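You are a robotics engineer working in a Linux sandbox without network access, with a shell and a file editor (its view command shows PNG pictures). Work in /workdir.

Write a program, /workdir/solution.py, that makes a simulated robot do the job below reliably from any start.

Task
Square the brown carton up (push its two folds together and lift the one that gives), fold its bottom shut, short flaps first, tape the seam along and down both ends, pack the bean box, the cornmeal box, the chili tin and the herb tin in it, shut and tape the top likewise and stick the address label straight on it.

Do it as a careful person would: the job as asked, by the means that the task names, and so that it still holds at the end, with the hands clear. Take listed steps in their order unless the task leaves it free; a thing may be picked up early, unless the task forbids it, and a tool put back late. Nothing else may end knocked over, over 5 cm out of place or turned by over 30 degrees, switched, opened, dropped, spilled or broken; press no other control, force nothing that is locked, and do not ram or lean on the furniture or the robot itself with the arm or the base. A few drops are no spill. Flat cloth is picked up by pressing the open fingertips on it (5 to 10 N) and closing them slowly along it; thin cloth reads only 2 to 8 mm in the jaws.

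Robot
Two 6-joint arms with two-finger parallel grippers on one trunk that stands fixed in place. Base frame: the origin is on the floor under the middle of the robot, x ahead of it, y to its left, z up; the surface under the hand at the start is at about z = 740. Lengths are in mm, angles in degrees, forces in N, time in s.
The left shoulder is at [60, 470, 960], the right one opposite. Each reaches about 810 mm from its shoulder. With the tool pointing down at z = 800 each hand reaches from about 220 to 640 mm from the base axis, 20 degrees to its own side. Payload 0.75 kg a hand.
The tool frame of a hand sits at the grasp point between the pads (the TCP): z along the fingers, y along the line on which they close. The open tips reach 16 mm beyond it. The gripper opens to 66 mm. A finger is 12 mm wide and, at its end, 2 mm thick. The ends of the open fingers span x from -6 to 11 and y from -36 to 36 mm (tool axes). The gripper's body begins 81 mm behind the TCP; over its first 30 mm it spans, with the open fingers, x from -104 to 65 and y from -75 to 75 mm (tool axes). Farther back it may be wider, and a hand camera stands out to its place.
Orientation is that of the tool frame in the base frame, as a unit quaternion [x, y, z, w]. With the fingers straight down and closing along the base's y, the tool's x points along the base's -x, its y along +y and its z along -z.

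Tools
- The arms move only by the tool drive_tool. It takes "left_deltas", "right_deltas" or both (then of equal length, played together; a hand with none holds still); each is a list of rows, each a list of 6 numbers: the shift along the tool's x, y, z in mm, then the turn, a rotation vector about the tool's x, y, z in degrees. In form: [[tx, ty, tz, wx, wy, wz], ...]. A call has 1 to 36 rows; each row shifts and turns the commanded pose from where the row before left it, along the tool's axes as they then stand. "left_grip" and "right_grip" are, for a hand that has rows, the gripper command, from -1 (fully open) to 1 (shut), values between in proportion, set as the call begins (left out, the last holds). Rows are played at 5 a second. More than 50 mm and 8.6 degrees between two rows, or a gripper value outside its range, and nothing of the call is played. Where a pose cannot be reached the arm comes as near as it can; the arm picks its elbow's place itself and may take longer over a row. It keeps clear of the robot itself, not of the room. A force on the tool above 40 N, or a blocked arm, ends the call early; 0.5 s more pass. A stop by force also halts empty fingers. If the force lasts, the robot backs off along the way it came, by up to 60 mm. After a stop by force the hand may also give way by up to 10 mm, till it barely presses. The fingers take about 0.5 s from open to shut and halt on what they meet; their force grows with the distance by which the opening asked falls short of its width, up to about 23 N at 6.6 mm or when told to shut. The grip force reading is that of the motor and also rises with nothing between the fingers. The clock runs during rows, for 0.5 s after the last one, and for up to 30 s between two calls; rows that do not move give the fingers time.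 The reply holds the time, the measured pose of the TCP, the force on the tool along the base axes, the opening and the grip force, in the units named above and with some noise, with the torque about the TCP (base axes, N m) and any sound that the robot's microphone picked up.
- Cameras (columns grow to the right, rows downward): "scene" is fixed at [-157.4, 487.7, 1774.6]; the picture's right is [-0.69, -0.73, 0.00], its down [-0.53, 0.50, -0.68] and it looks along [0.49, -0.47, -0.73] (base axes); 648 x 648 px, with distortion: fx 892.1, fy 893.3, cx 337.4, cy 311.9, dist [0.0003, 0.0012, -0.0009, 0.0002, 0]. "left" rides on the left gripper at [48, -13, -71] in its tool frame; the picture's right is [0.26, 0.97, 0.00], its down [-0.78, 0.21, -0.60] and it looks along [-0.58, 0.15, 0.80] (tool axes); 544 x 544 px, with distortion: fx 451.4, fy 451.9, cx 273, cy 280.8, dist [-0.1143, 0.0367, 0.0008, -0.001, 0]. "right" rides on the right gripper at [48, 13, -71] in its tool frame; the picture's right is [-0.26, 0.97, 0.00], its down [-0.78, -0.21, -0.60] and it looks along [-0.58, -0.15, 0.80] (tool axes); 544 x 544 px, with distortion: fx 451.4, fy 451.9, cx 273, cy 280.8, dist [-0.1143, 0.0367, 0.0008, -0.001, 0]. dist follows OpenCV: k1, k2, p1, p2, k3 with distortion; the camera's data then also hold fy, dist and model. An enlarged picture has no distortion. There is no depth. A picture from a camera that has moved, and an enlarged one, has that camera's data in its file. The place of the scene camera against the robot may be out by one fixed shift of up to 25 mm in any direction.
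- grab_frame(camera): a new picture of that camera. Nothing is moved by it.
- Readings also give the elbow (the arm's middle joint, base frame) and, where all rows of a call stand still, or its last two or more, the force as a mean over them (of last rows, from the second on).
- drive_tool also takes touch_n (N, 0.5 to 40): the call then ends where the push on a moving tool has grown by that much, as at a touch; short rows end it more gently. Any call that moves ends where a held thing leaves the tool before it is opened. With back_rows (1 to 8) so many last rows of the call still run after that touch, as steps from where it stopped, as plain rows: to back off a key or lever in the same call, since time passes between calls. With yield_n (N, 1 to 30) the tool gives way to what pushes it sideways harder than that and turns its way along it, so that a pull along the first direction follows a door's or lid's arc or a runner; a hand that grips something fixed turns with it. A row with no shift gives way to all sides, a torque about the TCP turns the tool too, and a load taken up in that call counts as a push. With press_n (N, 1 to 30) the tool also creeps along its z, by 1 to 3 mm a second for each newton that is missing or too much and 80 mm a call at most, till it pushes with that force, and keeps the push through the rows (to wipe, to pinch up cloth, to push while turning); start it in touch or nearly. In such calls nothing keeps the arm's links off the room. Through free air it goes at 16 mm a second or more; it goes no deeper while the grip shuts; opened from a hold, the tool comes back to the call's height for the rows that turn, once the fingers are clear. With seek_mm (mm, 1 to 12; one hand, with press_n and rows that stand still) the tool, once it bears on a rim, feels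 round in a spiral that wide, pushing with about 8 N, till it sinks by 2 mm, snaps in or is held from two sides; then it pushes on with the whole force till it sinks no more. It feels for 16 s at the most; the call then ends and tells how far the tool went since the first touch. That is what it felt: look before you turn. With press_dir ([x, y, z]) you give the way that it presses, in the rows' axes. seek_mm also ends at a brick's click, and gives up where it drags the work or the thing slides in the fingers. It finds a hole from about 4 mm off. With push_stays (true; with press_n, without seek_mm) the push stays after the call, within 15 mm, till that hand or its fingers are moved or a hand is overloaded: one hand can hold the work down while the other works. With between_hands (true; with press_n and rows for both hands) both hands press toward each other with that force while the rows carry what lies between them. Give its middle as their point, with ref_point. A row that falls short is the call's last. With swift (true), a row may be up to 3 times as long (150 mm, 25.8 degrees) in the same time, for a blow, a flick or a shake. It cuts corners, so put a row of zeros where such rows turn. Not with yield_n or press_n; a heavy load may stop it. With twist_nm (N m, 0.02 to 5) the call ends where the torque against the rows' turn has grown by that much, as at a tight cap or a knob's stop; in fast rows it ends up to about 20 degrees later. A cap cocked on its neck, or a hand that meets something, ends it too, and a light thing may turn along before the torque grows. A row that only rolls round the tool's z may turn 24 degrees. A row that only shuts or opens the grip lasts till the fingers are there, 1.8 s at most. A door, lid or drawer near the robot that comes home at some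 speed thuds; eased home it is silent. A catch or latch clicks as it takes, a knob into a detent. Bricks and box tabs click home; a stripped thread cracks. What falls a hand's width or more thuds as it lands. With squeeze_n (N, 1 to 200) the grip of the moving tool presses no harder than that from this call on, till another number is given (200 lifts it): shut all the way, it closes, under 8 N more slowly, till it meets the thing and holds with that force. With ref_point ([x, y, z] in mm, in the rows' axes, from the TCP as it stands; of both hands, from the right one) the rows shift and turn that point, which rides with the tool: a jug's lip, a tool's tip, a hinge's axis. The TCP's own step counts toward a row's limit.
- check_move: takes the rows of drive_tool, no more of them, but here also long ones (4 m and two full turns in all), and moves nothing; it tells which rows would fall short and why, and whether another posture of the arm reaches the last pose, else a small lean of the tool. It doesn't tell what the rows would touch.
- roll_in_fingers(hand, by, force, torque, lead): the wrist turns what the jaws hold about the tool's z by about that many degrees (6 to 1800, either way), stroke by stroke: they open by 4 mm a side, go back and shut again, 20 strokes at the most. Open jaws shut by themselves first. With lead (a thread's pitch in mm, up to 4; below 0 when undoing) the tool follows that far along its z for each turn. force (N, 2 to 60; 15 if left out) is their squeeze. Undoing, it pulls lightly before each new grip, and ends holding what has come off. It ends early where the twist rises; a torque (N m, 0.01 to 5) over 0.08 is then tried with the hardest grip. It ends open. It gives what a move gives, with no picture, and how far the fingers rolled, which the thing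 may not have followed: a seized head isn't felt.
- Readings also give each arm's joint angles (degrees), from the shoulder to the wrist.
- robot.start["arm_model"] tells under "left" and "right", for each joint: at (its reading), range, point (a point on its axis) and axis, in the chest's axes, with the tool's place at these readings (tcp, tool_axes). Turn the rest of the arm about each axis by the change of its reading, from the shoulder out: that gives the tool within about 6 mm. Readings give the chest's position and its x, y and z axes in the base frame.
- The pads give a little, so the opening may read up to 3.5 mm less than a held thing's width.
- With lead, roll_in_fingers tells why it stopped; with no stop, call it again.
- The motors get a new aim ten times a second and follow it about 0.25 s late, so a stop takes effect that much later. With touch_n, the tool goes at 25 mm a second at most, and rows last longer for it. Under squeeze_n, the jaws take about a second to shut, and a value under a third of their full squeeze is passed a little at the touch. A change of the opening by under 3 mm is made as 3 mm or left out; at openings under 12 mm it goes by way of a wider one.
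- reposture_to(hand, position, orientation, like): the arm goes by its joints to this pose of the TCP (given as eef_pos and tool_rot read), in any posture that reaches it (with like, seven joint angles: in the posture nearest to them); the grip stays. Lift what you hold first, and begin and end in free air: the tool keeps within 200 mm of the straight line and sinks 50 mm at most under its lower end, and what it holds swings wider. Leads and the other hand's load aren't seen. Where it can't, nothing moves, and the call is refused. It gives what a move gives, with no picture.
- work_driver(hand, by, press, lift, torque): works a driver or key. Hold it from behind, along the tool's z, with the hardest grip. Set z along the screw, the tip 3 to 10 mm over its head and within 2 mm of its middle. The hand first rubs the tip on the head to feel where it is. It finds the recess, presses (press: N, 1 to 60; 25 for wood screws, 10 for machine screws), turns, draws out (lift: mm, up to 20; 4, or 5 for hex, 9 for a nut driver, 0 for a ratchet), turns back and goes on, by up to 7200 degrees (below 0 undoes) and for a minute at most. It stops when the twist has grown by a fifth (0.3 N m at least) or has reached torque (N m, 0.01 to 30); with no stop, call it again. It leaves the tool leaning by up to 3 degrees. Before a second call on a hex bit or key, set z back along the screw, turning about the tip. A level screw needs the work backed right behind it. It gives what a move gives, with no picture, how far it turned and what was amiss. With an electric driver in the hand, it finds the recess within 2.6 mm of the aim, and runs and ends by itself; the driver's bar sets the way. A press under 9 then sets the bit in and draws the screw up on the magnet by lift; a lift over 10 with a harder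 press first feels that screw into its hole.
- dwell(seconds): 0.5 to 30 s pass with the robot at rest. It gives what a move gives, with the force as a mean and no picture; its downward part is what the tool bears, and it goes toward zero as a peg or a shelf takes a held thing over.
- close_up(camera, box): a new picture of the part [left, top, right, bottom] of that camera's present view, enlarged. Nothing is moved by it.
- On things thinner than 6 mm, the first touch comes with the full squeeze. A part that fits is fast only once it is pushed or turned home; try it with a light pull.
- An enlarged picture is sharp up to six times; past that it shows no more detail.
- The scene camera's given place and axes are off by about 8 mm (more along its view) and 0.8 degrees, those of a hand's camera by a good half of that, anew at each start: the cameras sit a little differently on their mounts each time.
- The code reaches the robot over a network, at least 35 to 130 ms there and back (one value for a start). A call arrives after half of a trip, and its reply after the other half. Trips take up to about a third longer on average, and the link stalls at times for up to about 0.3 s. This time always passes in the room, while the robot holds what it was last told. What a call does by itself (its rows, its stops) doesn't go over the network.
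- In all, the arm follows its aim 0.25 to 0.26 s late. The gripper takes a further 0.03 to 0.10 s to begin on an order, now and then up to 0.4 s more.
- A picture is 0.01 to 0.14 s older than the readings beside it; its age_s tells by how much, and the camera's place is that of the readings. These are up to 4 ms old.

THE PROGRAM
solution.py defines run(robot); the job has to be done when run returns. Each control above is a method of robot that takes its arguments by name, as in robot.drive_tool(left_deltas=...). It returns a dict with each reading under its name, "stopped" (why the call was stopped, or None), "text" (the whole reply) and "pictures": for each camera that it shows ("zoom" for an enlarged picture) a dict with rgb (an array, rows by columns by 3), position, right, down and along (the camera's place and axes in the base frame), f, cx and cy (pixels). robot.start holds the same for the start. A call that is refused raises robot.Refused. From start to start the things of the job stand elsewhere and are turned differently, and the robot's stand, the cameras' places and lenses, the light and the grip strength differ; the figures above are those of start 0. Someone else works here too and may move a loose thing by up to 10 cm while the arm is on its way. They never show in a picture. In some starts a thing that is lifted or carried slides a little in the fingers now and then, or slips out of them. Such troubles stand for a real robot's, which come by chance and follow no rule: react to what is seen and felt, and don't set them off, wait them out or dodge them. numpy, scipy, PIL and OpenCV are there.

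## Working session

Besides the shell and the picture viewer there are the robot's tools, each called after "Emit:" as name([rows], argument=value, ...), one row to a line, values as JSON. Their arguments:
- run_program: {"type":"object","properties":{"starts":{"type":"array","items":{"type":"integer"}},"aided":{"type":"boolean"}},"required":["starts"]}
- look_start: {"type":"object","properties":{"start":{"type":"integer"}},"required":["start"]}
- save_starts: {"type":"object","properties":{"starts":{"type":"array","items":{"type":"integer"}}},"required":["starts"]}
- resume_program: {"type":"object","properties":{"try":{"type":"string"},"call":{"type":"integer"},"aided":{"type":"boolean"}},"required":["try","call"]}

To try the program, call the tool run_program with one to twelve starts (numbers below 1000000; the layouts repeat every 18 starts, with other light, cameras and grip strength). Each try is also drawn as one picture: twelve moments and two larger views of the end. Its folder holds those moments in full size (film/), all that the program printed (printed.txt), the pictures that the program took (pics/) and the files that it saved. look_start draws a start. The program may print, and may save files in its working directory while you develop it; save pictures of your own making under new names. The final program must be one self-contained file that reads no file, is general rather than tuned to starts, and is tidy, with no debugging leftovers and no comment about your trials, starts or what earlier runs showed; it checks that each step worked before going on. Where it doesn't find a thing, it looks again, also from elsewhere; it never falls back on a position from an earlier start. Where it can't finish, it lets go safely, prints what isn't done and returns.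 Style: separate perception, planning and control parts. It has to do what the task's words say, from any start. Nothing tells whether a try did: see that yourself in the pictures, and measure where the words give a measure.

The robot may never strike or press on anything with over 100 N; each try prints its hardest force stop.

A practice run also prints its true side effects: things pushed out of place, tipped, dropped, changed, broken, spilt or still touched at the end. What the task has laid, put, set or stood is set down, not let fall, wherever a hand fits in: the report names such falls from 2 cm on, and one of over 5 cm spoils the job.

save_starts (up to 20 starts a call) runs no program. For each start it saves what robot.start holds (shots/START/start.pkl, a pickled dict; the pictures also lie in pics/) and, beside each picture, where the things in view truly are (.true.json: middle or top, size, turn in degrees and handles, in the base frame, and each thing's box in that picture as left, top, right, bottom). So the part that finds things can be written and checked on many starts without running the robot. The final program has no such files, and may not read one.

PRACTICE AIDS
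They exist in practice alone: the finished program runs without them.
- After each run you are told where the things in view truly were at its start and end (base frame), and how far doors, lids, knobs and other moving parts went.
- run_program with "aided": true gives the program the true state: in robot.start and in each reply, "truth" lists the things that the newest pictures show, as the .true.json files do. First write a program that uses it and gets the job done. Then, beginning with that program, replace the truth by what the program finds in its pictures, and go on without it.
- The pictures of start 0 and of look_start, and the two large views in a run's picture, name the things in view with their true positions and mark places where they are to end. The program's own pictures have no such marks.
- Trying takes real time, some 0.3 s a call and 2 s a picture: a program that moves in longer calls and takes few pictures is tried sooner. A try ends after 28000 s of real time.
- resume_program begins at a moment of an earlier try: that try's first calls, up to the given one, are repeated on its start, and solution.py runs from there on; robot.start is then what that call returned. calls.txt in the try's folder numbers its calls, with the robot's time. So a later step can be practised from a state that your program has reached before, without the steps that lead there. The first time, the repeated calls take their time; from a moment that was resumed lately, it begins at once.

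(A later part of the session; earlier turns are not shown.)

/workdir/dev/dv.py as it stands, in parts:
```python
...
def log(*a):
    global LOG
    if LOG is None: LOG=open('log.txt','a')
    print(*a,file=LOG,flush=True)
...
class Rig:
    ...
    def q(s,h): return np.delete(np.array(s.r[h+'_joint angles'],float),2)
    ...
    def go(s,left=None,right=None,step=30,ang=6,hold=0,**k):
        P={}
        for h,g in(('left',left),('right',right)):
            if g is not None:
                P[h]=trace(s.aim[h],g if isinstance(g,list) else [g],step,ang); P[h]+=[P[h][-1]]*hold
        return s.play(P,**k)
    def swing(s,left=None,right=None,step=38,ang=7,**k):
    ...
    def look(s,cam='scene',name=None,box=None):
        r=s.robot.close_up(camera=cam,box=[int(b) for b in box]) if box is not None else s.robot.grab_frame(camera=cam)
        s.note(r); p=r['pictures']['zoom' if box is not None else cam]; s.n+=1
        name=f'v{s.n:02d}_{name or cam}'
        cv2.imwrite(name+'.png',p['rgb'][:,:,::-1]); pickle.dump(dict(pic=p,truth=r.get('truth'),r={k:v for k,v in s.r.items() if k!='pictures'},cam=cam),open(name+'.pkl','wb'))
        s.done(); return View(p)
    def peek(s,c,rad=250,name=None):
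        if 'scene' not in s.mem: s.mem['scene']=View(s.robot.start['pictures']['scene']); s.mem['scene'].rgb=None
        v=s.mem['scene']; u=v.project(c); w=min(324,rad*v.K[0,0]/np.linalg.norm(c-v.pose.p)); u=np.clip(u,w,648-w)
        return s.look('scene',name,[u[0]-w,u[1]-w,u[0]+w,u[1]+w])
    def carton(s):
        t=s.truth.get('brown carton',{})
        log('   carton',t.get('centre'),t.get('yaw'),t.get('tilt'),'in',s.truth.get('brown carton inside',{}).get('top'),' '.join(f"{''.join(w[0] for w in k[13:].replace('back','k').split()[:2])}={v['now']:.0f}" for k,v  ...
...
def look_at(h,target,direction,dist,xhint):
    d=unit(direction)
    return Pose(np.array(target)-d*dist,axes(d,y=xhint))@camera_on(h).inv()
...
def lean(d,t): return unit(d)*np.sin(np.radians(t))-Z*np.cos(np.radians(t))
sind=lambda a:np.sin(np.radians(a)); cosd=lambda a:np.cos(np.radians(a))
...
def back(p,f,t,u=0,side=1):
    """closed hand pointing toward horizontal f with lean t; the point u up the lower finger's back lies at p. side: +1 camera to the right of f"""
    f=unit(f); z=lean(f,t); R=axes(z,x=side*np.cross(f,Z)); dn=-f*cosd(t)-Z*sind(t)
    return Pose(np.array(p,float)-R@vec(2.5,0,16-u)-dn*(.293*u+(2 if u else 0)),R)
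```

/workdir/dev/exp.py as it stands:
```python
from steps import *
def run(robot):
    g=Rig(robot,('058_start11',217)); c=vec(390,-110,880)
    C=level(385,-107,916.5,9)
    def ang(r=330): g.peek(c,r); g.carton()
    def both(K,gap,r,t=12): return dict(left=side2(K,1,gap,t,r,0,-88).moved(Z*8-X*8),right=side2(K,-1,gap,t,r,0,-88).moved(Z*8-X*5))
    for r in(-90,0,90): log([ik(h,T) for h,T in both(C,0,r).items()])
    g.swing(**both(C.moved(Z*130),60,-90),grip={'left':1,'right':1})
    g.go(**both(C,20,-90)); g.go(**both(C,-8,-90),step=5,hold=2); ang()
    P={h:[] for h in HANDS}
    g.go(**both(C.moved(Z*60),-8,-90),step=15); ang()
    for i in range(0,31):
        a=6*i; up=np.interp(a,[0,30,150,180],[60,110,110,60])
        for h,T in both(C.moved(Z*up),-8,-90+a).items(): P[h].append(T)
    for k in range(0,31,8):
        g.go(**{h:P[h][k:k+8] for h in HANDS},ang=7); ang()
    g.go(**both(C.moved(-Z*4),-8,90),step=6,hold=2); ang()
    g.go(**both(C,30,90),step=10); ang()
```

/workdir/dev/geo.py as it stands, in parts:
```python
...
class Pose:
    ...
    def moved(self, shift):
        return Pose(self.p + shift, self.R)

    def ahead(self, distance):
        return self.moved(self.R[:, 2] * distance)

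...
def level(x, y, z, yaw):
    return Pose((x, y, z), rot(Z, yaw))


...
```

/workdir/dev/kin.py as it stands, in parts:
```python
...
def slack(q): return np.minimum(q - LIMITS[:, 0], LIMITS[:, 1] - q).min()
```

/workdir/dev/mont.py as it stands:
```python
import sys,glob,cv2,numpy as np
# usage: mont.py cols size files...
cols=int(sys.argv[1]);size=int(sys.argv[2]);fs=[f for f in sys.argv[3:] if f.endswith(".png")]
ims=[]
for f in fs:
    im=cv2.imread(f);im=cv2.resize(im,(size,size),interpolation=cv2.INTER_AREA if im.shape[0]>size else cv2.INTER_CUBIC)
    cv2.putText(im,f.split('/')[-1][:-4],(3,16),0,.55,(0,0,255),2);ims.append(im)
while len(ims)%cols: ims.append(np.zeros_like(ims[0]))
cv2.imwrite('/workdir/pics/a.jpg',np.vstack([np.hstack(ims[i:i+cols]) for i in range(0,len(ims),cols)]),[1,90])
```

```bash
cd /workdir; N=80 W=190 ./last 4 350
```

```text
/workdir/runs/063_start11
[[array([ 46.7,  42.7, 106.9, 137. ,  53.9, -69.3]), array([ 46.7,  42.7, 106.9, -43. , -53.9, 110.7])], [array([ 11.9,  40.5, 112.7,  87.1,  78. , -62.6]), array([ 11.9,  40.5, 112.7, -92.9
[[array([  47. ,   42.2,  107.2,  137.3,   53.7, -159.3]), array([ 47. ,  42.2, 107.2, -42.7, -53.7,  20.7])], [array([  12. ,   39.9,  113.4,   87.2,   78. , -152.6]), array([ 12. ,  39.9, 
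[[array([ 47.3,  42.4, 107.6, 137.8,  54. , 110.1]), array([ 47.3,  42.4, 107.6, -42.2, -54. , -69.9])], [array([ 11.9,  40.1, 113.9,  87.3,  78. , 116.7]), array([ 11.9,  40.1, 113.9, -92.7
#218 l [356.  44. 970.] e [ 0.2 -1.1  0.5] [ 1. -0. -0.] F [ 1. -1.  2.] M [0.07, 0.02, 0.03] op 0.0 q [ 41  17 118 121  47 -53]
#218 r [ 406. -258.  966.] e [-0.3  1.2 -3.6] [ 1.  1. -0.] F [-3. -0.  1.] M [-0.09, 0.02, -0.01] op 0.0 q [  2  21 113  77  86 -44]
#219 l [366.   7. 841.] e [4.5 1.  1.1] [ 0. -0.  0.] F [-2.  3.  2.] M [0.04, 0.02, 0.0] op 0.0 q [ 44  41 110 135  55 -70]
#219 r [ 399. -215.  838.] e [-0.9  4.2 -1.8] [ 1.  1. -1.] F [-3. -1.  2.] M [0.04, 0.03, 0.08] op 0.0 q [  9  41 112  85  79 -63]
#220 l [380. -13. 839.] e [13.6  9.  -0.6] [ 0. -0.  1.] F [-6. 16.  7.] M [-0.1, -0.03, -0.18] op 0.0 q [ 45  43 105 136  52 -68]
#220 r [ 407. -203.  837.] e [ 11.1 -11.2  -3.2] [ 1.  0. -3.] F [ -2. -13.   4.] M [0.03, -0.05, 0.19] op 0.0 q [ 11  41 112  89  77 -62]
   carton [382.0, -28.0, 866.0] -171.0 90 in [394.0, -104.0, 911.0] kb=90 kw=90 fb=90 ft=5 lt=1 lw=90 rb=90 rt=-1 rw=90
#222 l [378. -12. 886.] e [ 12.5  10.2 -13.7] [2. 1. 1.] F [ 1.  5. -4.] M [-0.04, -0.03, -0.08] op 0.0 q [ 45  35 106 131  46 -61]
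#222 r [ 404. -202.  890.] e [  7.7 -10.2  -9.5] [ 0.  1. -3.] F [ 4. -8. -4.] M [-0.06, -0.1, -0.04] op 0.0 q [ 11  32 114  87  77 -55]
   carton [381.0, -26.0, 913.0] -172.0 87 in [392.0, -99.0, 961.0] kb=90 kw=90 fb=90 ft=5 lt=1 lw=90 rb=90 rt=-1 rw=90
#224 l [379. -11. 938.] e [ 13.7  10.8 -13.8] [2. 1. 2.] F [-0.  8. -2.] M [-0.06, 0.02, 0.02] op 0.0 q [ 45  27 106 126  41 -94]
#224 r [ 401. -201.  941.] e [  6.   -9.5 -10.3] [ 0.  2. -2.] F [ 1. -9. -2.] M [-0.02, 0.05, 0.02] op 0.0 q [ 11  24 114  85  78 -88]
   carton [366.0, -25.0, 954.0] -172.0 85 in [342.0, -100.0, 994.0] kb=90 kw=90 fb=90 ft=5 lb=90 lt=1 lw=90 rb=90 rt=-1 rw=90
#226 l [381. -11. 940.] e [ 17.3  11.5 -12. ] [2. 1. 2.] F [ 2.  6. -2.] M [0.02, 0.02, 0.02] op 0.0 q [  45   27  106  126   41 -143]
#226 r [ 400. -201.  942.] e [ 6.5 -9.9 -9.9] [ 0.  1. -2.] F [ 3. -7. -3.] M [0.02, 0.04, 0.08] op 0.0 q [  11   23  115   85   78 -136]
   carton [363.0, -25.0, 934.0] -103.0 86 in [315.0, -99.0, 940.0] kb=90 kw=90 fb=90 ft=5 lb=90 lt=1 lw=90 rb=90 rt=-1 rw=90
UNREACHABLE left 5 8 [362.1 -22.8 951.8] [  47.8   26.6  107.2  127.9   42.8 -175. ] [array([ 47.8,  26.6, 107.2, 127.9,  42.8, 178.9]), array([ 47.8,  26.6, 107.2, -52.1, -42.8,  -1.1])]
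           ~~~~~~^^^^^^^
  File "/workdir/dev/dv.py", line 62, in play
    log('UNREACHABLE',h,i,n,g.p,q,ik(h,g)); raise RuntimeError('unreachable')
                                            ^^^^^^^^^^^^^^^^^^^^^^^^^^^^^^^^^
RuntimeError: unreachable
```

View /workdir/pics/a.jpg

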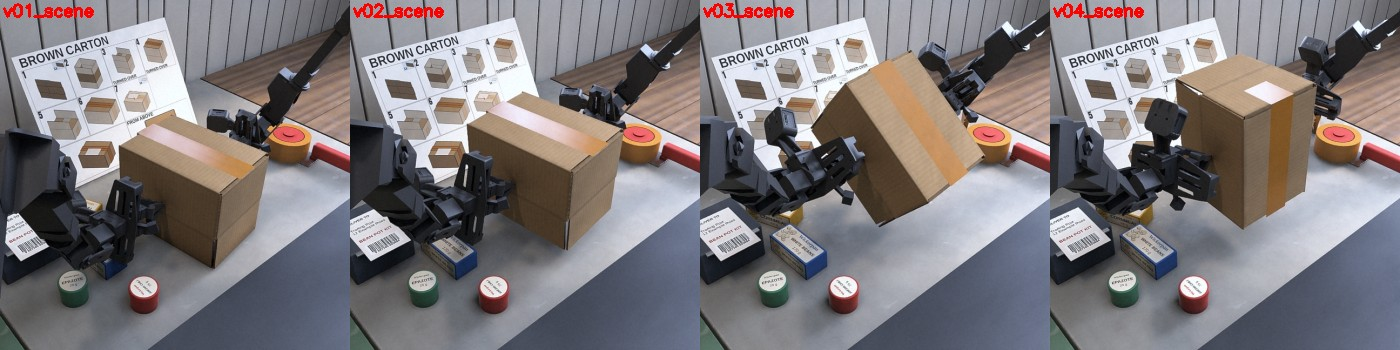

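```bash
cd /workdir; sed -i 's/,-90))/,90))/g; s/,-90),/,90),/g; s/-90+a/90+a/; s/(C.moved(-Z\*4),-8,90)/(C.moved(-Z*4),-8,270)/; s/both(C,30,90)/both(C,30,270)/; /for r in(-90/d' dev/exp.py; cat dev/exp.py | tail -12
```

```text
    def both(K,gap,r,t=12): return dict(left=side2(K,1,gap,t,r,0,-88).moved(Z*8-X*8),right=side2(K,-1,gap,t,r,0,-88).moved(Z*8-X*5))
    g.swing(**both(C.moved(Z*130),60,90),grip={'left':1,'right':1})
    g.go(**both(C,20,90)); g.go(**both(C,-8,90),step=5,hold=2); ang()
    P={h:[] for h in HANDS}
    g.go(**both(C.moved(Z*60),-8,90),step=15); ang()
    for i in range(0,31):
        a=6*i; up=np.interp(a,[0,30,150,180],[60,110,110,60])
        for h,T in both(C.moved(Z*up),-8,90+a).items(): P[h].append(T)
    for k in range(0,31,8):
        g.go(**{h:P[h][k:k+8] for h in HANDS},ang=7); ang()
    g.go(**both(C.moved(-Z*4),-8,270),step=6,hold=2); ang()
    g.go(**both(C,30,270),step=10); ang()
```

Emit:
resume_program(try="058_start11", call=217, aided=true)

```text
start 11: the program ran to its end; ended at 487 s after 19 calls; force stops 0; side effects: none; picture: runs/064_start11/film.png
truly, at the start (base frame, mm): brown carton middle [372.0, -107.0, 742.0], turned -90.0 degrees; bean box middle [430.0, 91.0, 760.0], turned -176.0 degrees; brown carton inside top [327.0, -107.0, 818.0], turned -90.0 degrees; cornmeal box middle [554.0, 62.0, 760.0], turned -156.0 degrees; chili tin middle [297.0, 93.0, 760.0], turned 0.0 degrees; herb tin middle [383.0, 175.0, 760.0], turned -113.0 degrees; address label middle [502.0, 193.0, 815.0], turned -90.0 degrees; label feeder middle [528.0, 193.0, 777.0], turned -90.0 degrees; brown carton left bottom flap middle [287.0, -72.0, 748.0], turned to 0.0 degrees (shut 90.0, open 0.0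); brown carton left wall middle [372.0, -72.0, 748.0], turned to 2.0 degrees (shut 90.0, open 0.0); brown carton front bottom flap middle [283.0, -107.0, 742.0], turned to 0.0 degrees (shut 90.0, open 0.0); brown carton back wall middle [372.0, -257.0, 751.0], turned to 178.0 degrees (shut 90.0, open 0.0); brown carton back bottom flap middle [283.0, -257.0, 751.0], turned to 0.0 degrees (shut 90.0, open 0.0); brown carton left top flap middle [457.0, -72.0, 748.0], turned to 0.0 degrees (shut 90.0, open 0.0); brown carton front top flap middle [461.0, -107.0, 742.0], turned to 0.0 degrees (shut 90.0, open 0.0); wooden tray middle [347.0, 440.0, 752.0], turned -90.0 degrees
truly, at the end (base frame, mm): brown carton middle [383.0, -22.0, 792.0], turned -1.0 degrees; bean box middle [420.0, 93.0, 760.0], turned -179.0 degrees; cornmeal box middle [554.0, 62.0, 760.0], turned -156.0 degrees; chili tin middle [297.0, 93.0, 760.0], turned 0.0 degrees; herb tin middle [383.0, 175.0, 760.0], turned -113.0 degrees; address label middle [502.0, 193.0, 815.0], turned -90.0 degrees; brown carton back wall middle [382.0, -176.0, 792.0], turned to 90.1 degrees (shut 90.0, open 0.0); brown carton front top flap middle [383.0, -25.0, 881.0], turned to 5.0 degrees (shut 90.0, open 0.0); brown carton back top flap middle [382.0, -176.0, 881.0], turned to 0.3 degrees (shut 90.0, open 0.0); brown carton back bottom flap middle [382.0, -138.0, 742.0], turned to 90.3 degrees (shut 90.0, open 0.0); brown carton front bottom flap middle [383.0, -60.0, 742.0], turned to 90.3 degrees (shut 90.0, open 0.0); brown carton left top flap middle [272.0, -98.0, 877.0], turned to 1.4 degrees (shut 90.0, open 0.0); brown carton left wall middle [271.0, -98.0, 792.0], turned to 89.9 degrees (shut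 90.0, open 0.0); brown carton left bottom flap middle [309.0, -98.0, 746.0], turned to 90.0 degrees (shut 90.0, open 0.0); brown carton right wall middle [494.0, -100.0, 792.0], turned to 89.9 degrees (shut 90.0, open 0.0); brown carton right top flap middle [495.0, -100.0, 877.0], turned to -0.9 degrees (shut 90.0, open 0.0)
truly, parts that move: brown carton left bottom flap turns from 90 (shut) to 0 (open) degrees: 0 at the start, 0 to 90.1 on the way, 90 at the end; brown carton left wall turns from 90 (shut) to 0 (open) degrees: 2 at the start, 2 to 89.9 on the way, 89.9 at the end; brown carton front bottom flap turns from 90 (shut) to 0 (open) degrees: 0 at the start, 0 to 90.4 on the way, 90.3 at the end; brown carton back wall turns from 90 (shut) to 0 (open) degrees: 178 at the start, 90.1 to 178 on the way, 90.1 at the end; brown carton back bottom flap turns from 90 (shut) to 0 (open) degrees: 0 at the start, 0 to 90.3 on the way, 90.3 at the end; brown carton left top flap turns from 90 (shut) to 0 (open) degrees: 0 at the start, 0 to 1.4 on the way, 1.4 at the end; brown carton front top flap turns from 90 (shut) to 0 (open) degrees: 0 at the start, 0 to 6 on the way, 5 at the end; brown carton right bottom flap turns from 90 (shut) to 0 (open) degrees: 90.4 at the start, 90 to 90.4 on the way, 90 at the end
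```

```bash
cd /workdir; N=80 W=150 ./last 4 350
```

```text
/workdir/runs/064_start11
#218 l [344.  42. 966.] e [ 0.3 -0.3 -1.9] [ 1. -0. -0.] F [ 1. -1.  2.] M [0.07, -0.07, 0.01] op 0.0 q [ 42  16 119 119  46 122]
#218 r [ 401. -257.  966.] e [-0.3  2.3 -4. ] [ 1.  0. -0.] F [-3. -0.  0.] M [-0.07, -0.08, 0.01] op 0.0 q [  3  20 115  78  85 134]
#219 l [351.  44. 968.] e [ 0.4 -0.7 -1.5] [ 1. -0. -0.] F [ 0. -0.  1.] M [0.01, -0.08, -0.03] op 0.0 q [ 41  16 119 123  47 125]
#219 r [ 401. -257.  966.] e [-0.2  2.3 -3.9] [ 1.  0. -0.] F [-4. -1.  0.] M [-0.1, -0.08, -0.02] op 0.0 q [  3  20 115  78  85 134]
#220 l [361.   6. 840.] e [4.6 0.9 0.4] [ 1. -0.  0.] F [-2.  3.  2.] M [0.12, 0.04, 0.01] op 0.0 q [ 45  40 111 136  55 109]
#220 r [ 395. -216.  836.] e [-0.6  4.2 -3.6] [ 1.  1. -0.] F [-3. -1.  2.] M [0.02, 0.05, 0.07] op 0.0 q [  9  41 113  85  79 116]
#221 l [375. -14. 840.] e [13.6  8.7 -0.2] [ 1. -0.  1.] F [-6. 16.  6.] M [-0.09, -0.07, -0.08] op 0.0 q [ 46  42 105 137  51 110]
#221 r [ 402. -203.  835.] e [ 10.9 -11.1  -4.6] [ 1.  0. -3.] F [ -2. -13.   3.] M [0.05, -0.04, 0.01] op 0.0 q [ 11  41 113  89  77 116]
   carton [383.0, -28.0, 866.0] -172.0 90 in [394.0, -104.0, 911.0] kb=90 kw=90 fb=90 ft=5 lt=1 lw=90 rb=90 rt=-1 rw=90
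#223 l [373. -12. 888.] e [ 12.2  10.1 -12.3] [2. 0. 2.] F [ 2.  4. -4.] M [-0.08, -0.04, -0.05] op 0.0 q [ 46  34 107 133  46 117]
#223 r [ 399. -202.  891.] e [ 8.  -9.5 -8.5] [ 0.  1. -3.] F [ 4. -7. -4.] M [-0.05, -0.02, -0.11] op 0.0 q [ 11  31 115  87  77 124]
   carton [381.0, -25.0, 914.0] -172.0 87 in [392.0, -99.0, 962.0] kb=90 kw=90 fb=90 ft=5 lt=1 lw=90 rb=90 rt=-1 rw=90
#225 l [374. -10. 934.] e [ 12.3  11.6 -14.6] [2. 1. 2.] F [-1.  8. -2.] M [0.04, 0.06, 0.12] op 0.0 q [ 46  27 107 127  42  83]
#225 r [ 398. -202.  939.] e [ 6.9 -9.4 -9.3] [ 0.  1. -2.] F [ 1. -8. -2.] M [-0.07, 0.04, -0.01] op 0.0 q [ 11  24 115  85  78  90]
   carton [365.0, -25.0, 952.0] -171.0 84 in [340.0, -99.0, 993.0] kb=90 kw=90 fb=90 ft=5 lb=90 lt=1 lw=90 rb=90 rt=-1 rw=90
#227 l [381.  -9. 939.] e [17.6 12.4 -8.8] [1. 0. 2.] F [-2. 10. -0.] M [-0.03, 0.03, 0.05] op 0.0 q [ 45  27 107 127  42  35]
#227 r [ 401. -202.  941.] e [ 7.7 -9.5 -6. ] [ 0.  1. -2.] F [-3. -9.  0.] M [0.04, 0.02, -0.03] op 0.0 q [ 11  24 115  85  78  42]
   carton [364.0, -24.0, 937.0] -85.0 86 in [315.0, -98.0, 942.0] kb=90 kw=90 fb=90 ft=5 lb=90 lt=1 lw=90 rb=90 rt=-1 rw=90
#229 l [382. -10. 942.] e [16.5 11.1 -6.3] [1. 0. 2.] F [-3. 12.  2.] M [0.0, 0.08, 0.01] op 0.0 q [ 45  27 106 126  42 -12]
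#229 r [ 404. -202.  942.] e [  9.1 -10.4  -6.3] [ 0.  1. -2.] F [ -2. -11.  -0.] M [-0.13, 0.0, -0.08] op 0.0 q [ 11  24 114  85  78  -5]
   carton [373.0, -25.0, 921.0] -3.0 91 in [315.0, -98.0, 942.0] kb=90 kt=0 kw=90 fb=90 ft=5 lb=90 lt=1 lw=90 rb=90 rt=-1 rw=90
#231 l [384. -10. 896.] e [18.5 11.8 -4. ] [1. 0. 2.] F [-2. 11.  2.] M [0.09, 0.06, -0.03] op 0.0 q [ 45  34 106 132  46 -61]
#231 r [ 407. -202.  895.] e [ 11.3 -10.9  -5.1] [ 0.  1. -3.] F [ -1. -10.   1.] M [-0.02, 0.05, 0.06] op 0.0 q [ 11  31 114  87  77 -54]
   carton [394.0, -23.0, 869.0] -3.0 96 in [387.0, -95.0, 816.0] kb=90 kt=0 kw=90 fb=90 ft=5 lb=90 lt=1 lw=90 rb=90 rt=-1 rw=90
#233 l [386.  -9. 833.] e [19.9 12.7 -2.4] [1. 0. 2.] F [-6. 16.  7.] M [1.23, 0.37, 0.27] op 0.0 q [ 45  43 104 136  51 -68]
#233 r [ 409. -202.  834.] e [ 12.7 -10.3  -2. ] [ 1.  0. -3.] F [ -3. -13.   4.] M [-0.01, 0.07, 0.06] op 0.0 q [ 11  42 111  89  77 -63]
   carton [396.0, -23.0, 807.0] -4.0 95 in [387.0, -95.0, 816.0] kb=90 kt=0 kw=90 fb=90 ft=5 lb=90 lt=1 lw=90 rb=90 rt=-1 rw=90
#235 l [361.  15. 835.] e [ 1.2 -0.6 -4.7] [ 1.  0. -0.] F [ 3. -2. -4.] M [0.1, 0.05, 0.05] op 0.0 q [ 44  41 112 135  56 -70]
#235 r [ 400. -223.  834.] e [-2.2  5.9 -6.1] [ 1.  1. -0.] F [ 2.  1. -3.] M [-0.04, -0.07, -0.06] op 0.0 q [  8  41 112  84  80 -63]
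   carton [383.0, -22.0, 792.0] -1.0 90 in [387.0, -95.0, 816.0] kb=90 kt=0 kw=90 fb=90 ft=5 lb=90 lt=1 lw=90 rb=90 rt=-1 rw=90
```

View /workdir/pics/a.jpg

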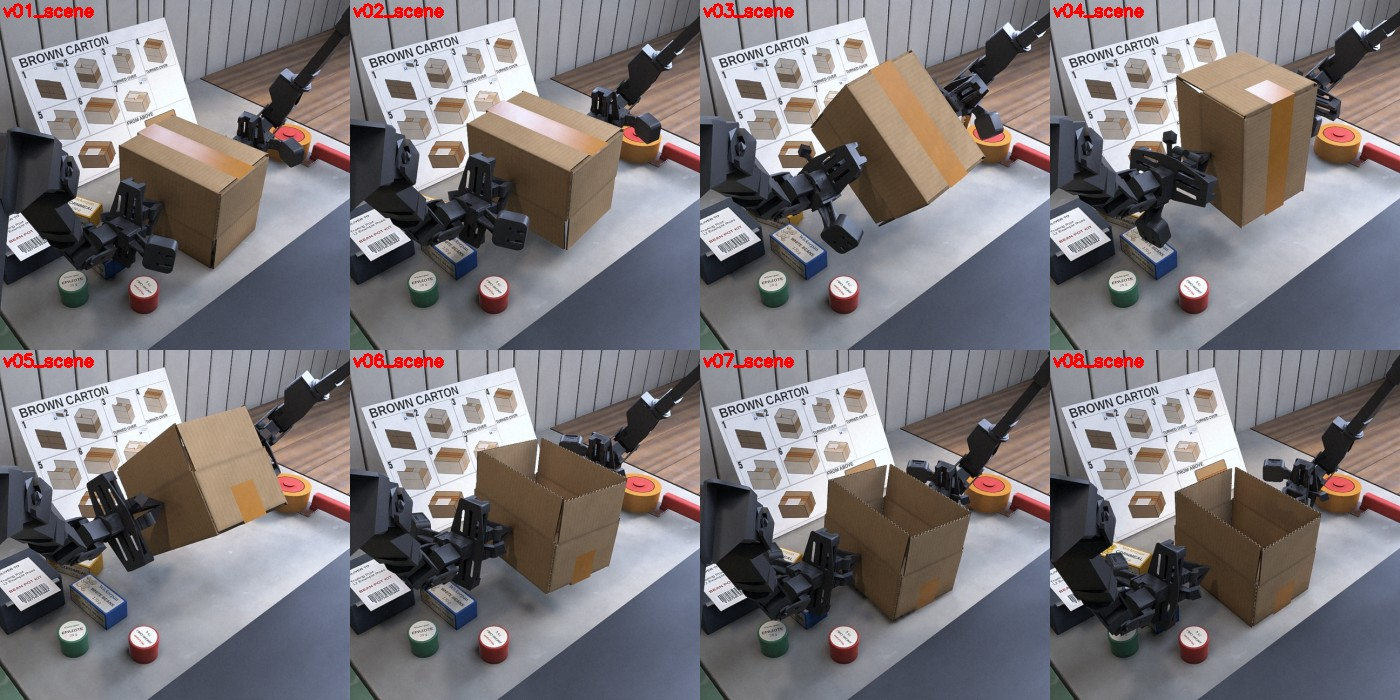

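```bash
cd /workdir
cat >> dev/steps.py <<'E'
def pull_at(hinge,d,a,dz=0,t0=46,side=1):
    'flap with hinge point, falling toward d, at angle a; hand on the d side'
    e=Z*cosd(a)+d*sind(a); n=Z*sind(a)-d*cosd(a)
    if a<=62: return back(hinge+76*e+2*n+Z*dz,-d,t0,25,side)
    return back(hinge+51*e+3*n+Z*dz,-d,np.interp(a,[62,90,120],[t0,30,12]),0,side)
E
cat > dev/exp.py <<'E'
from steps import *
def run(robot):
    g=Rig(robot,('064_start11',236)); c=vec(390,-100,850)
    C=g.mem['C']=level(382.5,-99,843,-1)
    def ang(r=260): g.peek(c,r); g.carton()
    def both(a,dz): return {h:pull_at(C@vec(0,s*76.5,0),s*C.R[:,1],a,dz,side=s) for h,s in(('left',1),('right',-1))}
    log([ik(h,T) for h,T in both(0,0).items()])
    g.go(**{h:g.aim[h].ahead(-30).moved(Z*130) for h in HANDS})
    g.swing(**both(0,50)); g.go(**both(0,15)); ang()
    a0=0
    for a in(15,35,60,90,110,130):
        B=[both(x,-3) for x in np.arange(a0,a+1,5)]; a0=a
        g.go(**{h:[b[h] for b in B] for h in HANDS},hold=2); ang()
    B=[both(x,10) for x in np.arange(a0,29,-10)]
    g.go(**{h:[b[h] for b in B]+[B[-1][h].moved(Z*50)] for h in HANDS}); ang()
E
```

```text
(no output)
```

Emit:
resume_program(try="064_start11", call=236, aided=true)

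```text
start 11: the program ran to its end; ended at 509 s after 18 calls; force stops 0; side effects: none; picture: runs/065_start11/film.png
truly, at the start (base frame, mm): brown carton middle [372.0, -107.0, 742.0], turned -90.0 degrees; bean box middle [430.0, 91.0, 760.0], turned -176.0 degrees; brown carton inside top [327.0, -107.0, 818.0], turned -90.0 degrees; cornmeal box middle [554.0, 62.0, 760.0], turned -156.0 degrees; chili tin middle [297.0, 93.0, 760.0], turned 0.0 degrees; herb tin middle [383.0, 175.0, 760.0], turned -113.0 degrees; address label middle [502.0, 193.0, 815.0], turned -90.0 degrees; label feeder middle [528.0, 193.0, 777.0], turned -90.0 degrees; brown carton left bottom flap middle [287.0, -72.0, 748.0], turned to 0.0 degrees (shut 90.0, open 0.0); brown carton left wall middle [372.0, -72.0, 748.0], turned to 2.0 degrees (shut 90.0, open 0.0); brown carton front bottom flap middle [283.0, -107.0, 742.0], turned to 0.0 degrees (shut 90.0, open 0.0); brown carton back wall middle [372.0, -257.0, 751.0], turned to 178.0 degrees (shut 90.0, open 0.0); brown carton back bottom flap middle [283.0, -257.0, 751.0], turned to 0.0 degrees (shut 90.0, open 0.0); brown carton left top flap middle [457.0, -72.0, 748.0], turned to 0.0 degrees (shut 90.0, open 0.0); brown carton front top flap middle [461.0, -107.0, 742.0], turned to 0.0 degrees (shut 90.0, open 0.0); wooden tray middle [347.0, 440.0, 752.0], turned -90.0 degrees
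truly, at the end (base frame, mm): brown carton middle [379.0, -22.0, 792.0], turned -1.0 degrees; bean box middle [420.0, 93.0, 760.0], turned -179.0 degrees; brown carton inside top [378.0, -99.0, 748.0], turned -1.0 degrees; cornmeal box middle [554.0, 62.0, 760.0], turned -156.0 degrees; chili tin middle [297.0, 93.0, 760.0], turned 0.0 degrees; herb tin middle [383.0, 175.0, 760.0], turned -113.0 degrees; address label middle [502.0, 193.0, 815.0], turned -90.0 degrees; brown carton front top flap middle [380.0, 12.0, 860.0], turned to -63.9 degrees (shut 90.0, open 0.0); brown carton back top flap middle [375.0, -213.0, 854.0], turned to -74.1 degrees (shut 90.0, open 0.0); brown carton right top flap middle [490.0, -102.0, 877.0], turned to -0.9 degrees (shut 90.0, open 0.0); brown carton back wall middle [376.0, -176.0, 792.0], turned to 90.1 degrees (shut 90.0, open 0.0); brown carton left top flap middle [267.0, -97.0, 877.0], turned to 1.4 degrees (shut 90.0, open 0.0); brown carton right wall middle [489.0, -102.0, 792.0], turned to 89.9 degrees (shut 90.0, open 0.0); brown carton left wall middle [266.0, -97.0, 792.0], turned to 89.9 degrees (shut 90.0, open 0.0); brown carton back bottom flap middle [377.0, -138.0, 742.0], turned to 90.3 degrees (shut 90.0, open 0.0); brown carton front bottom flap middle [378.0, -61.0, 742.0], turned to 90.3 degrees (shut 90.0, open 0.0)
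truly, parts that move: brown carton left bottom flap turns from 90 (shut) to 0 (open) degrees: 0 at the start, 0 to 90 on the way, 90 at the end; brown carton left wall turns from 90 (shut) to 0 (open) degrees: 2 at the start, 2 to 89.9 on the way, 89.9 at the end; brown carton front bottom flap turns from 90 (shut) to 0 (open) degrees: 0 at the start, 0 to 90.4 on the way, 90.3 at the end; brown carton back wall turns from 90 (shut) to 0 (open) degrees: 178 at the start, 90.1 to 178 on the way, 90.1 at the end; brown carton back bottom flap turns from 90 (shut) to 0 (open) degrees: 0 at the start, 0 to 90.3 on the way, 90.3 at the end; brown carton left top flap turns from 90 (shut) to 0 (open) degrees: 0 at the start, 0 to 1.4 on the way, 1.4 at the end; brown carton front top flap turns from 90 (shut) to 0 (open) degrees: 0 at the start, -122.8 to 6 on the way, -63.9 at the end; brown carton right bottom flap turns from 90 (shut) to 0 (open) degrees: 90.4 at the start, 90 to 90.4 on the way, 90 at the end
```

```bash
cd /workdir; N=80 W=150 ./last 4 350
```

```text
/workdir/runs/065_start11
[[array([47.9, 33.3, 80.1, 48.9, 40.7, 16. ]), array([  47.9,   33.3,   80.1, -131.1,  -40.7, -164. ])], [array([ 27.3,  12.4, 114.9,  61.3,  46.2, -1
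#237 l [358.  43. 972.] e [ 2.1 -2.  -4.5] [ 1. -0. -0.] F [ 3. -3. -2.] M [-0.06, -0.04, -0.03] op 0.0 q [ 41  17 118 121  47 -52]
#237 r [ 405. -254.  969.] e [-1.3  3.8 -6.8] [ 1.  1. -0.] F [-0.  0. -3.] M [-0.01, -0.07, -0.06] op 0.0 q [  3  21 113  78  86 -43]
#238 l [388. -37. 968.] e [ 2.2  0.1 -1.3] [ 0. -0. -0.] F [-4.  4. -1.] M [-0.02, 0.0, -0.05] op 0.0 q [47 30 75 42 46 23]
#238 r [ 382. -159.  962.] e [-1.5  1.5 -7.3] [ 0.  1. -0.] F [ 0. -1. -2.] M [0.04, -0.03, 0.06] op 0.0 q [ 27   8 111  56  50  -4]
#239 l [390. -38. 932.] e [ 3.5 -0.2 -2.2] [ 0. -0.  0.] F [1. 1. 2.] M [0.01, 0.02, -0.03] op 0.0 q [47 32 78 46 42 19]
#239 r [ 383. -159.  931.] e [-1.2  1.7 -3.9] [ 1.  0. -1.] F [ 1. -0.  1.] M [-0.03, 0.08, 0.03] op 0.0 q [ 27  11 114  60  46 -11]
   carton [383.0, -22.0, 792.0] -1.0 90 in None kb=90 kt=0 kw=90 fb=90 ft=5 lb=90 lt=1 lw=90 rb=90 rt=-1 rw=90
#241 l [389. -22. 920.] e [ 2.3 -4.4  5.5] [-0. -1. -0.] F [ 4. -6.  4.] M [0.0, -0.02, -0.04] op 0.0 q [46 31 83 50 40 12]
#241 r [ 383. -171.  922.] e [-1.   9.2  7.4] [ 2.  0. -0.] F [2. 4. 9.] M [-0.19, 0.1, -0.07] op 0.0 q [ 25  11 116  64  47 -17]
   carton [383.0, -22.0, 792.0] -1.0 90 in None kb=90 kt=-9 kw=90 fb=90 ft=-6 lb=90 lt=1 lw=90 rb=90 rt=-1 rw=90
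#243 l [389.  -0. 915.] e [ 2.  -6.7 10.9] [-1. -1.  0.] F [ 4. -6.  6.] M [0.05, 0.01, -0.08] op 0.0 q [44 29 89 55 39  5]
#243 r [ 382. -196.  914.] e [-0.8  8.1 10. ] [ 2. -0. -0.] F [-1. -0. 14.] M [-0.29, 0.2, -0.06] op 0.0 q [ 21  11 119  65  49 -22]
   carton [383.0, -22.0, 792.0] -1.0 90 in None kb=90 kt=-29 kw=90 fb=90 ft=-23 lb=90 lt=1 lw=90 rb=90 rt=-1 rw=90
#245 l [392.  26. 894.] e [ 5.  -3.1 14. ] [-1. -1.  1.] F [-2.  4. 12.] M [0.06, 0.09, 0.02] op 0.0 q [41 28 94 61 38 -3]
#245 r [ 383. -224.  880.] e [-0.1  3.3  0.2] [ 1.  0. -1.] F [ 1. -1.  6.] M [-0.1, 0.12, 0.04] op 0.0 q [ 17  14 123  67  49 -31]
   carton [385.0, -24.0, 792.0] -1.0 90 in None kb=90 kt=-63 kw=90 fb=90 ft=-51 lb=90 lt=1 lw=90 rb=90 rt=-1 rw=90
#247 l [394.  34. 865.] e [ 6.4 -2.4  8.3] [-0. -1.  0.] F [-2.  3.  6.] M [-0.09, 0.0, 0.0] op 0.0 q [45 32 86 31 42 24]
#247 r [ 381. -226.  858.] e [-1.3  9.   1. ] [ 2.  0. -0.] F [-5. -0.  7.] M [0.07, 0.01, -0.05] op 0.0 q [ 23  14 119  45  41  -9]
   carton [385.0, -25.0, 792.0] -1.0 90 in None kb=90 kt=-95 kw=90 fb=90 ft=-80 lb=90 lt=1 lw=90 rb=90 rt=-1 rw=90
#249 l [395.  32. 847.] e [7.6 0.3 6.8] [ 0. -1.  0.] F [-2.  5.  5.] M [-0.04, 0.01, 0.03] op 0.0 q [48 37 76 14 52 40]
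#249 r [ 381. -220.  843.] e [-1.3  9.5  2.5] [ 1.  0. -0.] F [-5. -1.  8.] M [0.06, -0.01, 0.03] op 0.0 q [ 29  17 114  25  41  12]
   carton [385.0, -25.0, 792.0] -1.0 90 in None kb=90 kt=-118 kw=90 fb=90 ft=-101 lb=90 lt=1 lw=90 rb=90 rt=-1 rw=90
#251 l [395.  23. 829.] e [8.2 1.4 3.9] [ 1. -0.  0.] F [-4.  8.  4.] M [-0.06, -0.02, -0.03] op 0.0 q [50 43 68  8 59 46]
#251 r [ 384. -215.  825.] e [1.3 4.9 0.2] [ 1. -0. -1.] F [-3. -3.  6.] M [-0.09, 0.03, 0.03] op 0.0 q [ 33  20 111  15  42  23]
   carton [385.0, -25.0, 792.0] -1.0 90 in None kb=90 kt=-141 kw=90 fb=90 ft=-123 lb=90 lt=1 lw=90 rb=90 rt=-1 rw=90
#253 l [389.  -0. 963.] e [ 2.2 -1.1 -7.4] [ 1.  0. -0.] F [ 0. -0. -2.] M [-0.06, -0.03, 0.0] op 0.0 q [44 26 83 45 46 18]
#253 r [ 382. -196.  963.] e [-1.8  2.7 -7.2] [ 1.  1. -0.] F [-0. -0. -3.] M [0.01, -0.03, -0.04] op 0.0 q [ 21   5 115  56  53  -9]
   carton [379.0, -22.0, 792.0] -1.0 90 in None kb=90 kt=-74 kw=90 fb=90 ft=-64 lb=90 lt=1 lw=90 rb=90 rt=-1 rw=90
```

View /workdir/pics/a.jpg

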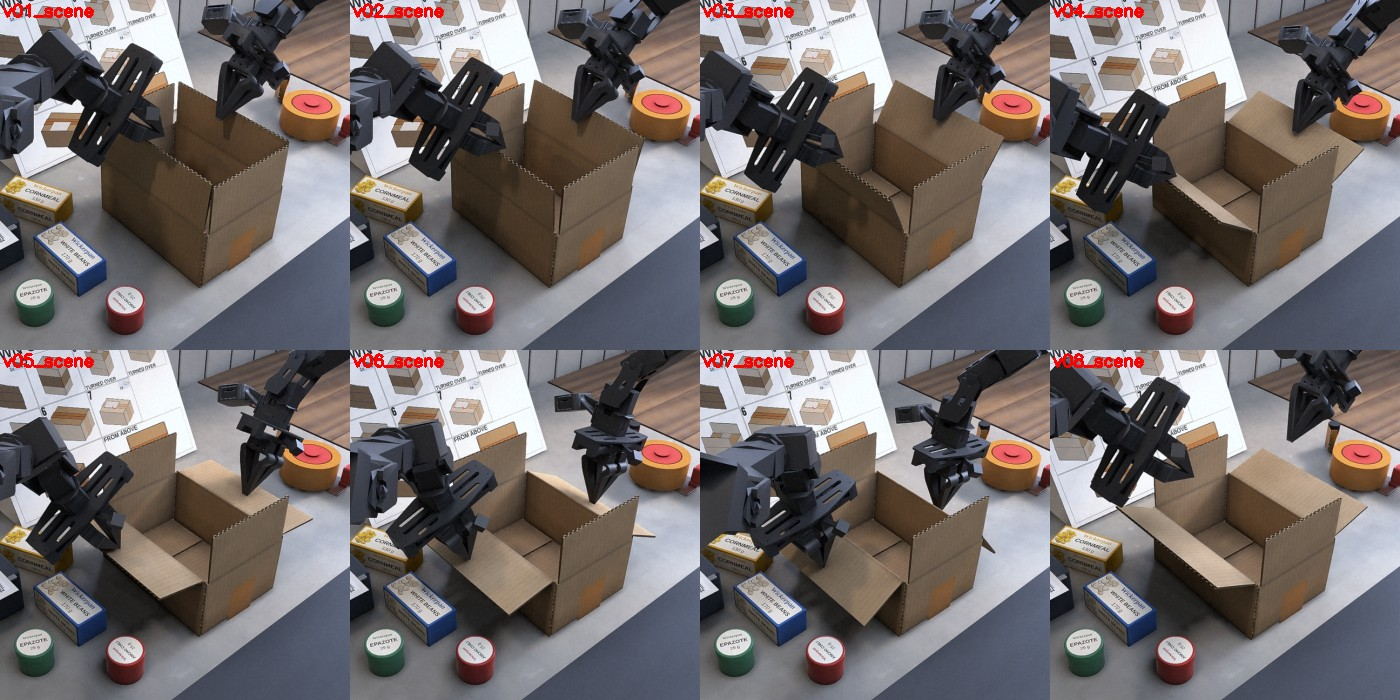

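```bash
cd /workdir
cat > dev/exp.py <<'E'
from steps import *
PTS=np.array([[x,y,z] for x,y,z in[(0,0,16),(0,36,16),(0,-36,16),(0,75,-81),(0,-75,-81),(62,0,-75),(-104,0,-100),(-104,0,-135),(0,0,-200)]],float)
def safe(h,q):
    T,el,w=fk(h,q); P=T@PTS; s=1 if h=='left' else -1
    return P[:,2].min()>870 and P[:,0].max()<590 and P[:,0].min()>170 and (s*P[:,1]).min()>-260 and slack(q)>6
def run(robot):
    g=Rig(robot); g.quiet=True; rng=np.random.default_rng(1)
    park={'left':vec(-10,-20,120,0,60,0),'right':vec(-10,-20,120,0,60,0)}
    g.swing(**park); g.look('scene')
    for h in HANDS:
        n=0
        while n<45:
            tg=vec(rng.uniform(330,620),rng.uniform(-250,130) if h=='left' else rng.uniform(-300,60),760)
            d=lean(rot(Z,rng.uniform(0,360))@X,rng.uniform(0,60))
            T=look_at(h,tg,d,rng.uniform(260,420),rot(Z,rng.uniform(0,360))@X)
            S=[q for q in ik(h,T) if safe(h,q) and q[4]>8 and all(safe(h,g.qa[h]+(q-g.qa[h])*t) for t in np.linspace(0,1,15))]
            if not S: continue
            g.swing(**{h:S[0]}); g.look(h); n+=1
        g.swing(**{h:vec(20,-20,100,0,70,g.qa[h][5])}); g.swing(**{h:park[h]})
E
```

```text
(no output)
```

Emit:
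run_program(starts=[11], aided=true)

```text
start 11: the program ran to its end; ended at 483 s after 202 calls; force stops 0; side effects: none; picture: runs/066_start11/film.png
truly, at the start (base frame, mm): brown carton middle [372.0, -107.0, 742.0], turned -90.0 degrees; bean box middle [430.0, 91.0, 760.0], turned -176.0 degrees; brown carton inside top [327.0, -107.0, 818.0], turned -90.0 degrees; cornmeal box middle [554.0, 62.0, 760.0], turned -156.0 degrees; chili tin middle [297.0, 93.0, 760.0], turned 0.0 degrees; herb tin middle [383.0, 175.0, 760.0], turned -113.0 degrees; address label middle [502.0, 193.0, 815.0], turned -90.0 degrees; label feeder middle [528.0, 193.0, 777.0], turned -90.0 degrees; brown carton left bottom flap middle [287.0, -72.0, 748.0], turned to 0.0 degrees (shut 90.0, open 0.0); brown carton left wall middle [372.0, -72.0, 748.0], turned to 2.0 degrees (shut 90.0, open 0.0); brown carton front bottom flap middle [283.0, -107.0, 742.0], turned to 0.0 degrees (shut 90.0, open 0.0); brown carton back wall middle [372.0, -257.0, 751.0], turned to 178.0 degrees (shut 90.0, open 0.0); brown carton back bottom flap middle [283.0, -257.0, 751.0], turned to 0.0 degrees (shut 90.0, open 0.0); brown carton left top flap middle [457.0, -72.0, 748.0], turned to 0.0 degrees (shut 90.0, open 0.0); brown carton front top flap middle [461.0, -107.0, 742.0], turned to 0.0 degrees (shut 90.0, open 0.0); wooden tray middle [347.0, 440.0, 752.0], turned -90.0 degrees
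truly, at the end (base frame, mm): brown carton middle [372.0, -107.0, 742.0], turned -90.0 degrees; bean box middle [430.0, 91.0, 760.0], turned -176.0 degrees; brown carton inside top [327.0, -107.0, 818.0], turned -90.0 degrees; cornmeal box middle [554.0, 62.0, 760.0], turned -156.0 degrees; chili tin middle [297.0, 93.0, 760.0], turned 0.0 degrees; herb tin middle [383.0, 175.0, 760.0], turned -113.0 degrees; address label middle [502.0, 193.0, 815.0], turned -90.0 degrees; red tape gun middle [391.0, -495.0, 769.0], turned 5.0 degrees; wooden tray middle [347.0, 440.0, 752.0], turned -90.0 degrees; brown carton back wall middle [372.0, -257.0, 751.0], turned to 178.0 degrees (shut 90.0, open 0.0); brown carton back bottom flap middle [283.0, -257.0, 751.0], turned to 0.0 degrees (shut 90.0, open 0.0); brown carton back top flap middle [461.0, -257.0, 751.0], turned to 0.0 degrees (shut 90.0, open 0.0); label feeder middle [528.0, 193.0, 777.0], turned -90.0 degrees
truly, parts that move: brown carton left bottom flap turns from 90 (shut) to 0 (open) degrees: 0 at the start, 0 to 0 on the way, 0 at the end; brown carton left wall turns from 90 (shut) to 0 (open) degrees: 2 at the start, 2 to 2 on the way, 2 at the end; brown carton front bottom flap turns from 90 (shut) to 0 (open) degrees: 0 at the start, 0 to 0 on the way, 0 at the end; brown carton back wall turns from 90 (shut) to 0 (open) degrees: 178 at the start, 178 to 178 on the way, 178 at the end; brown carton back bottom flap turns from 90 (shut) to 0 (open) degrees: 0 at the start, 0 to 0 on the way, 0 at the end; brown carton left top flap turns from 90 (shut) to 0 (open) degrees: 0 at the start, 0 to 0 on the way, 0 at the end; brown carton front top flap turns from 90 (shut) to 0 (open) degrees: 0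 at the start, 0 to 0 on the way, 0 at the end; brown carton back top flap turns from 90 (shut) to 0 (open) degrees: 0 at the start, 0 to 0 on the way, 0 at the end
```

```bash
cd /workdir; d=$(ls -d runs/* | tail -1); cat $d/log.txt | head; ./py dev/mont.py 6 250 $d/v0[1-9]*.png $d/v1[0-2]*.png $d/v5*.png $d/v6[01]*.png
```

```text
cat: runs/066_start11/log.txt: No such file or directory
```

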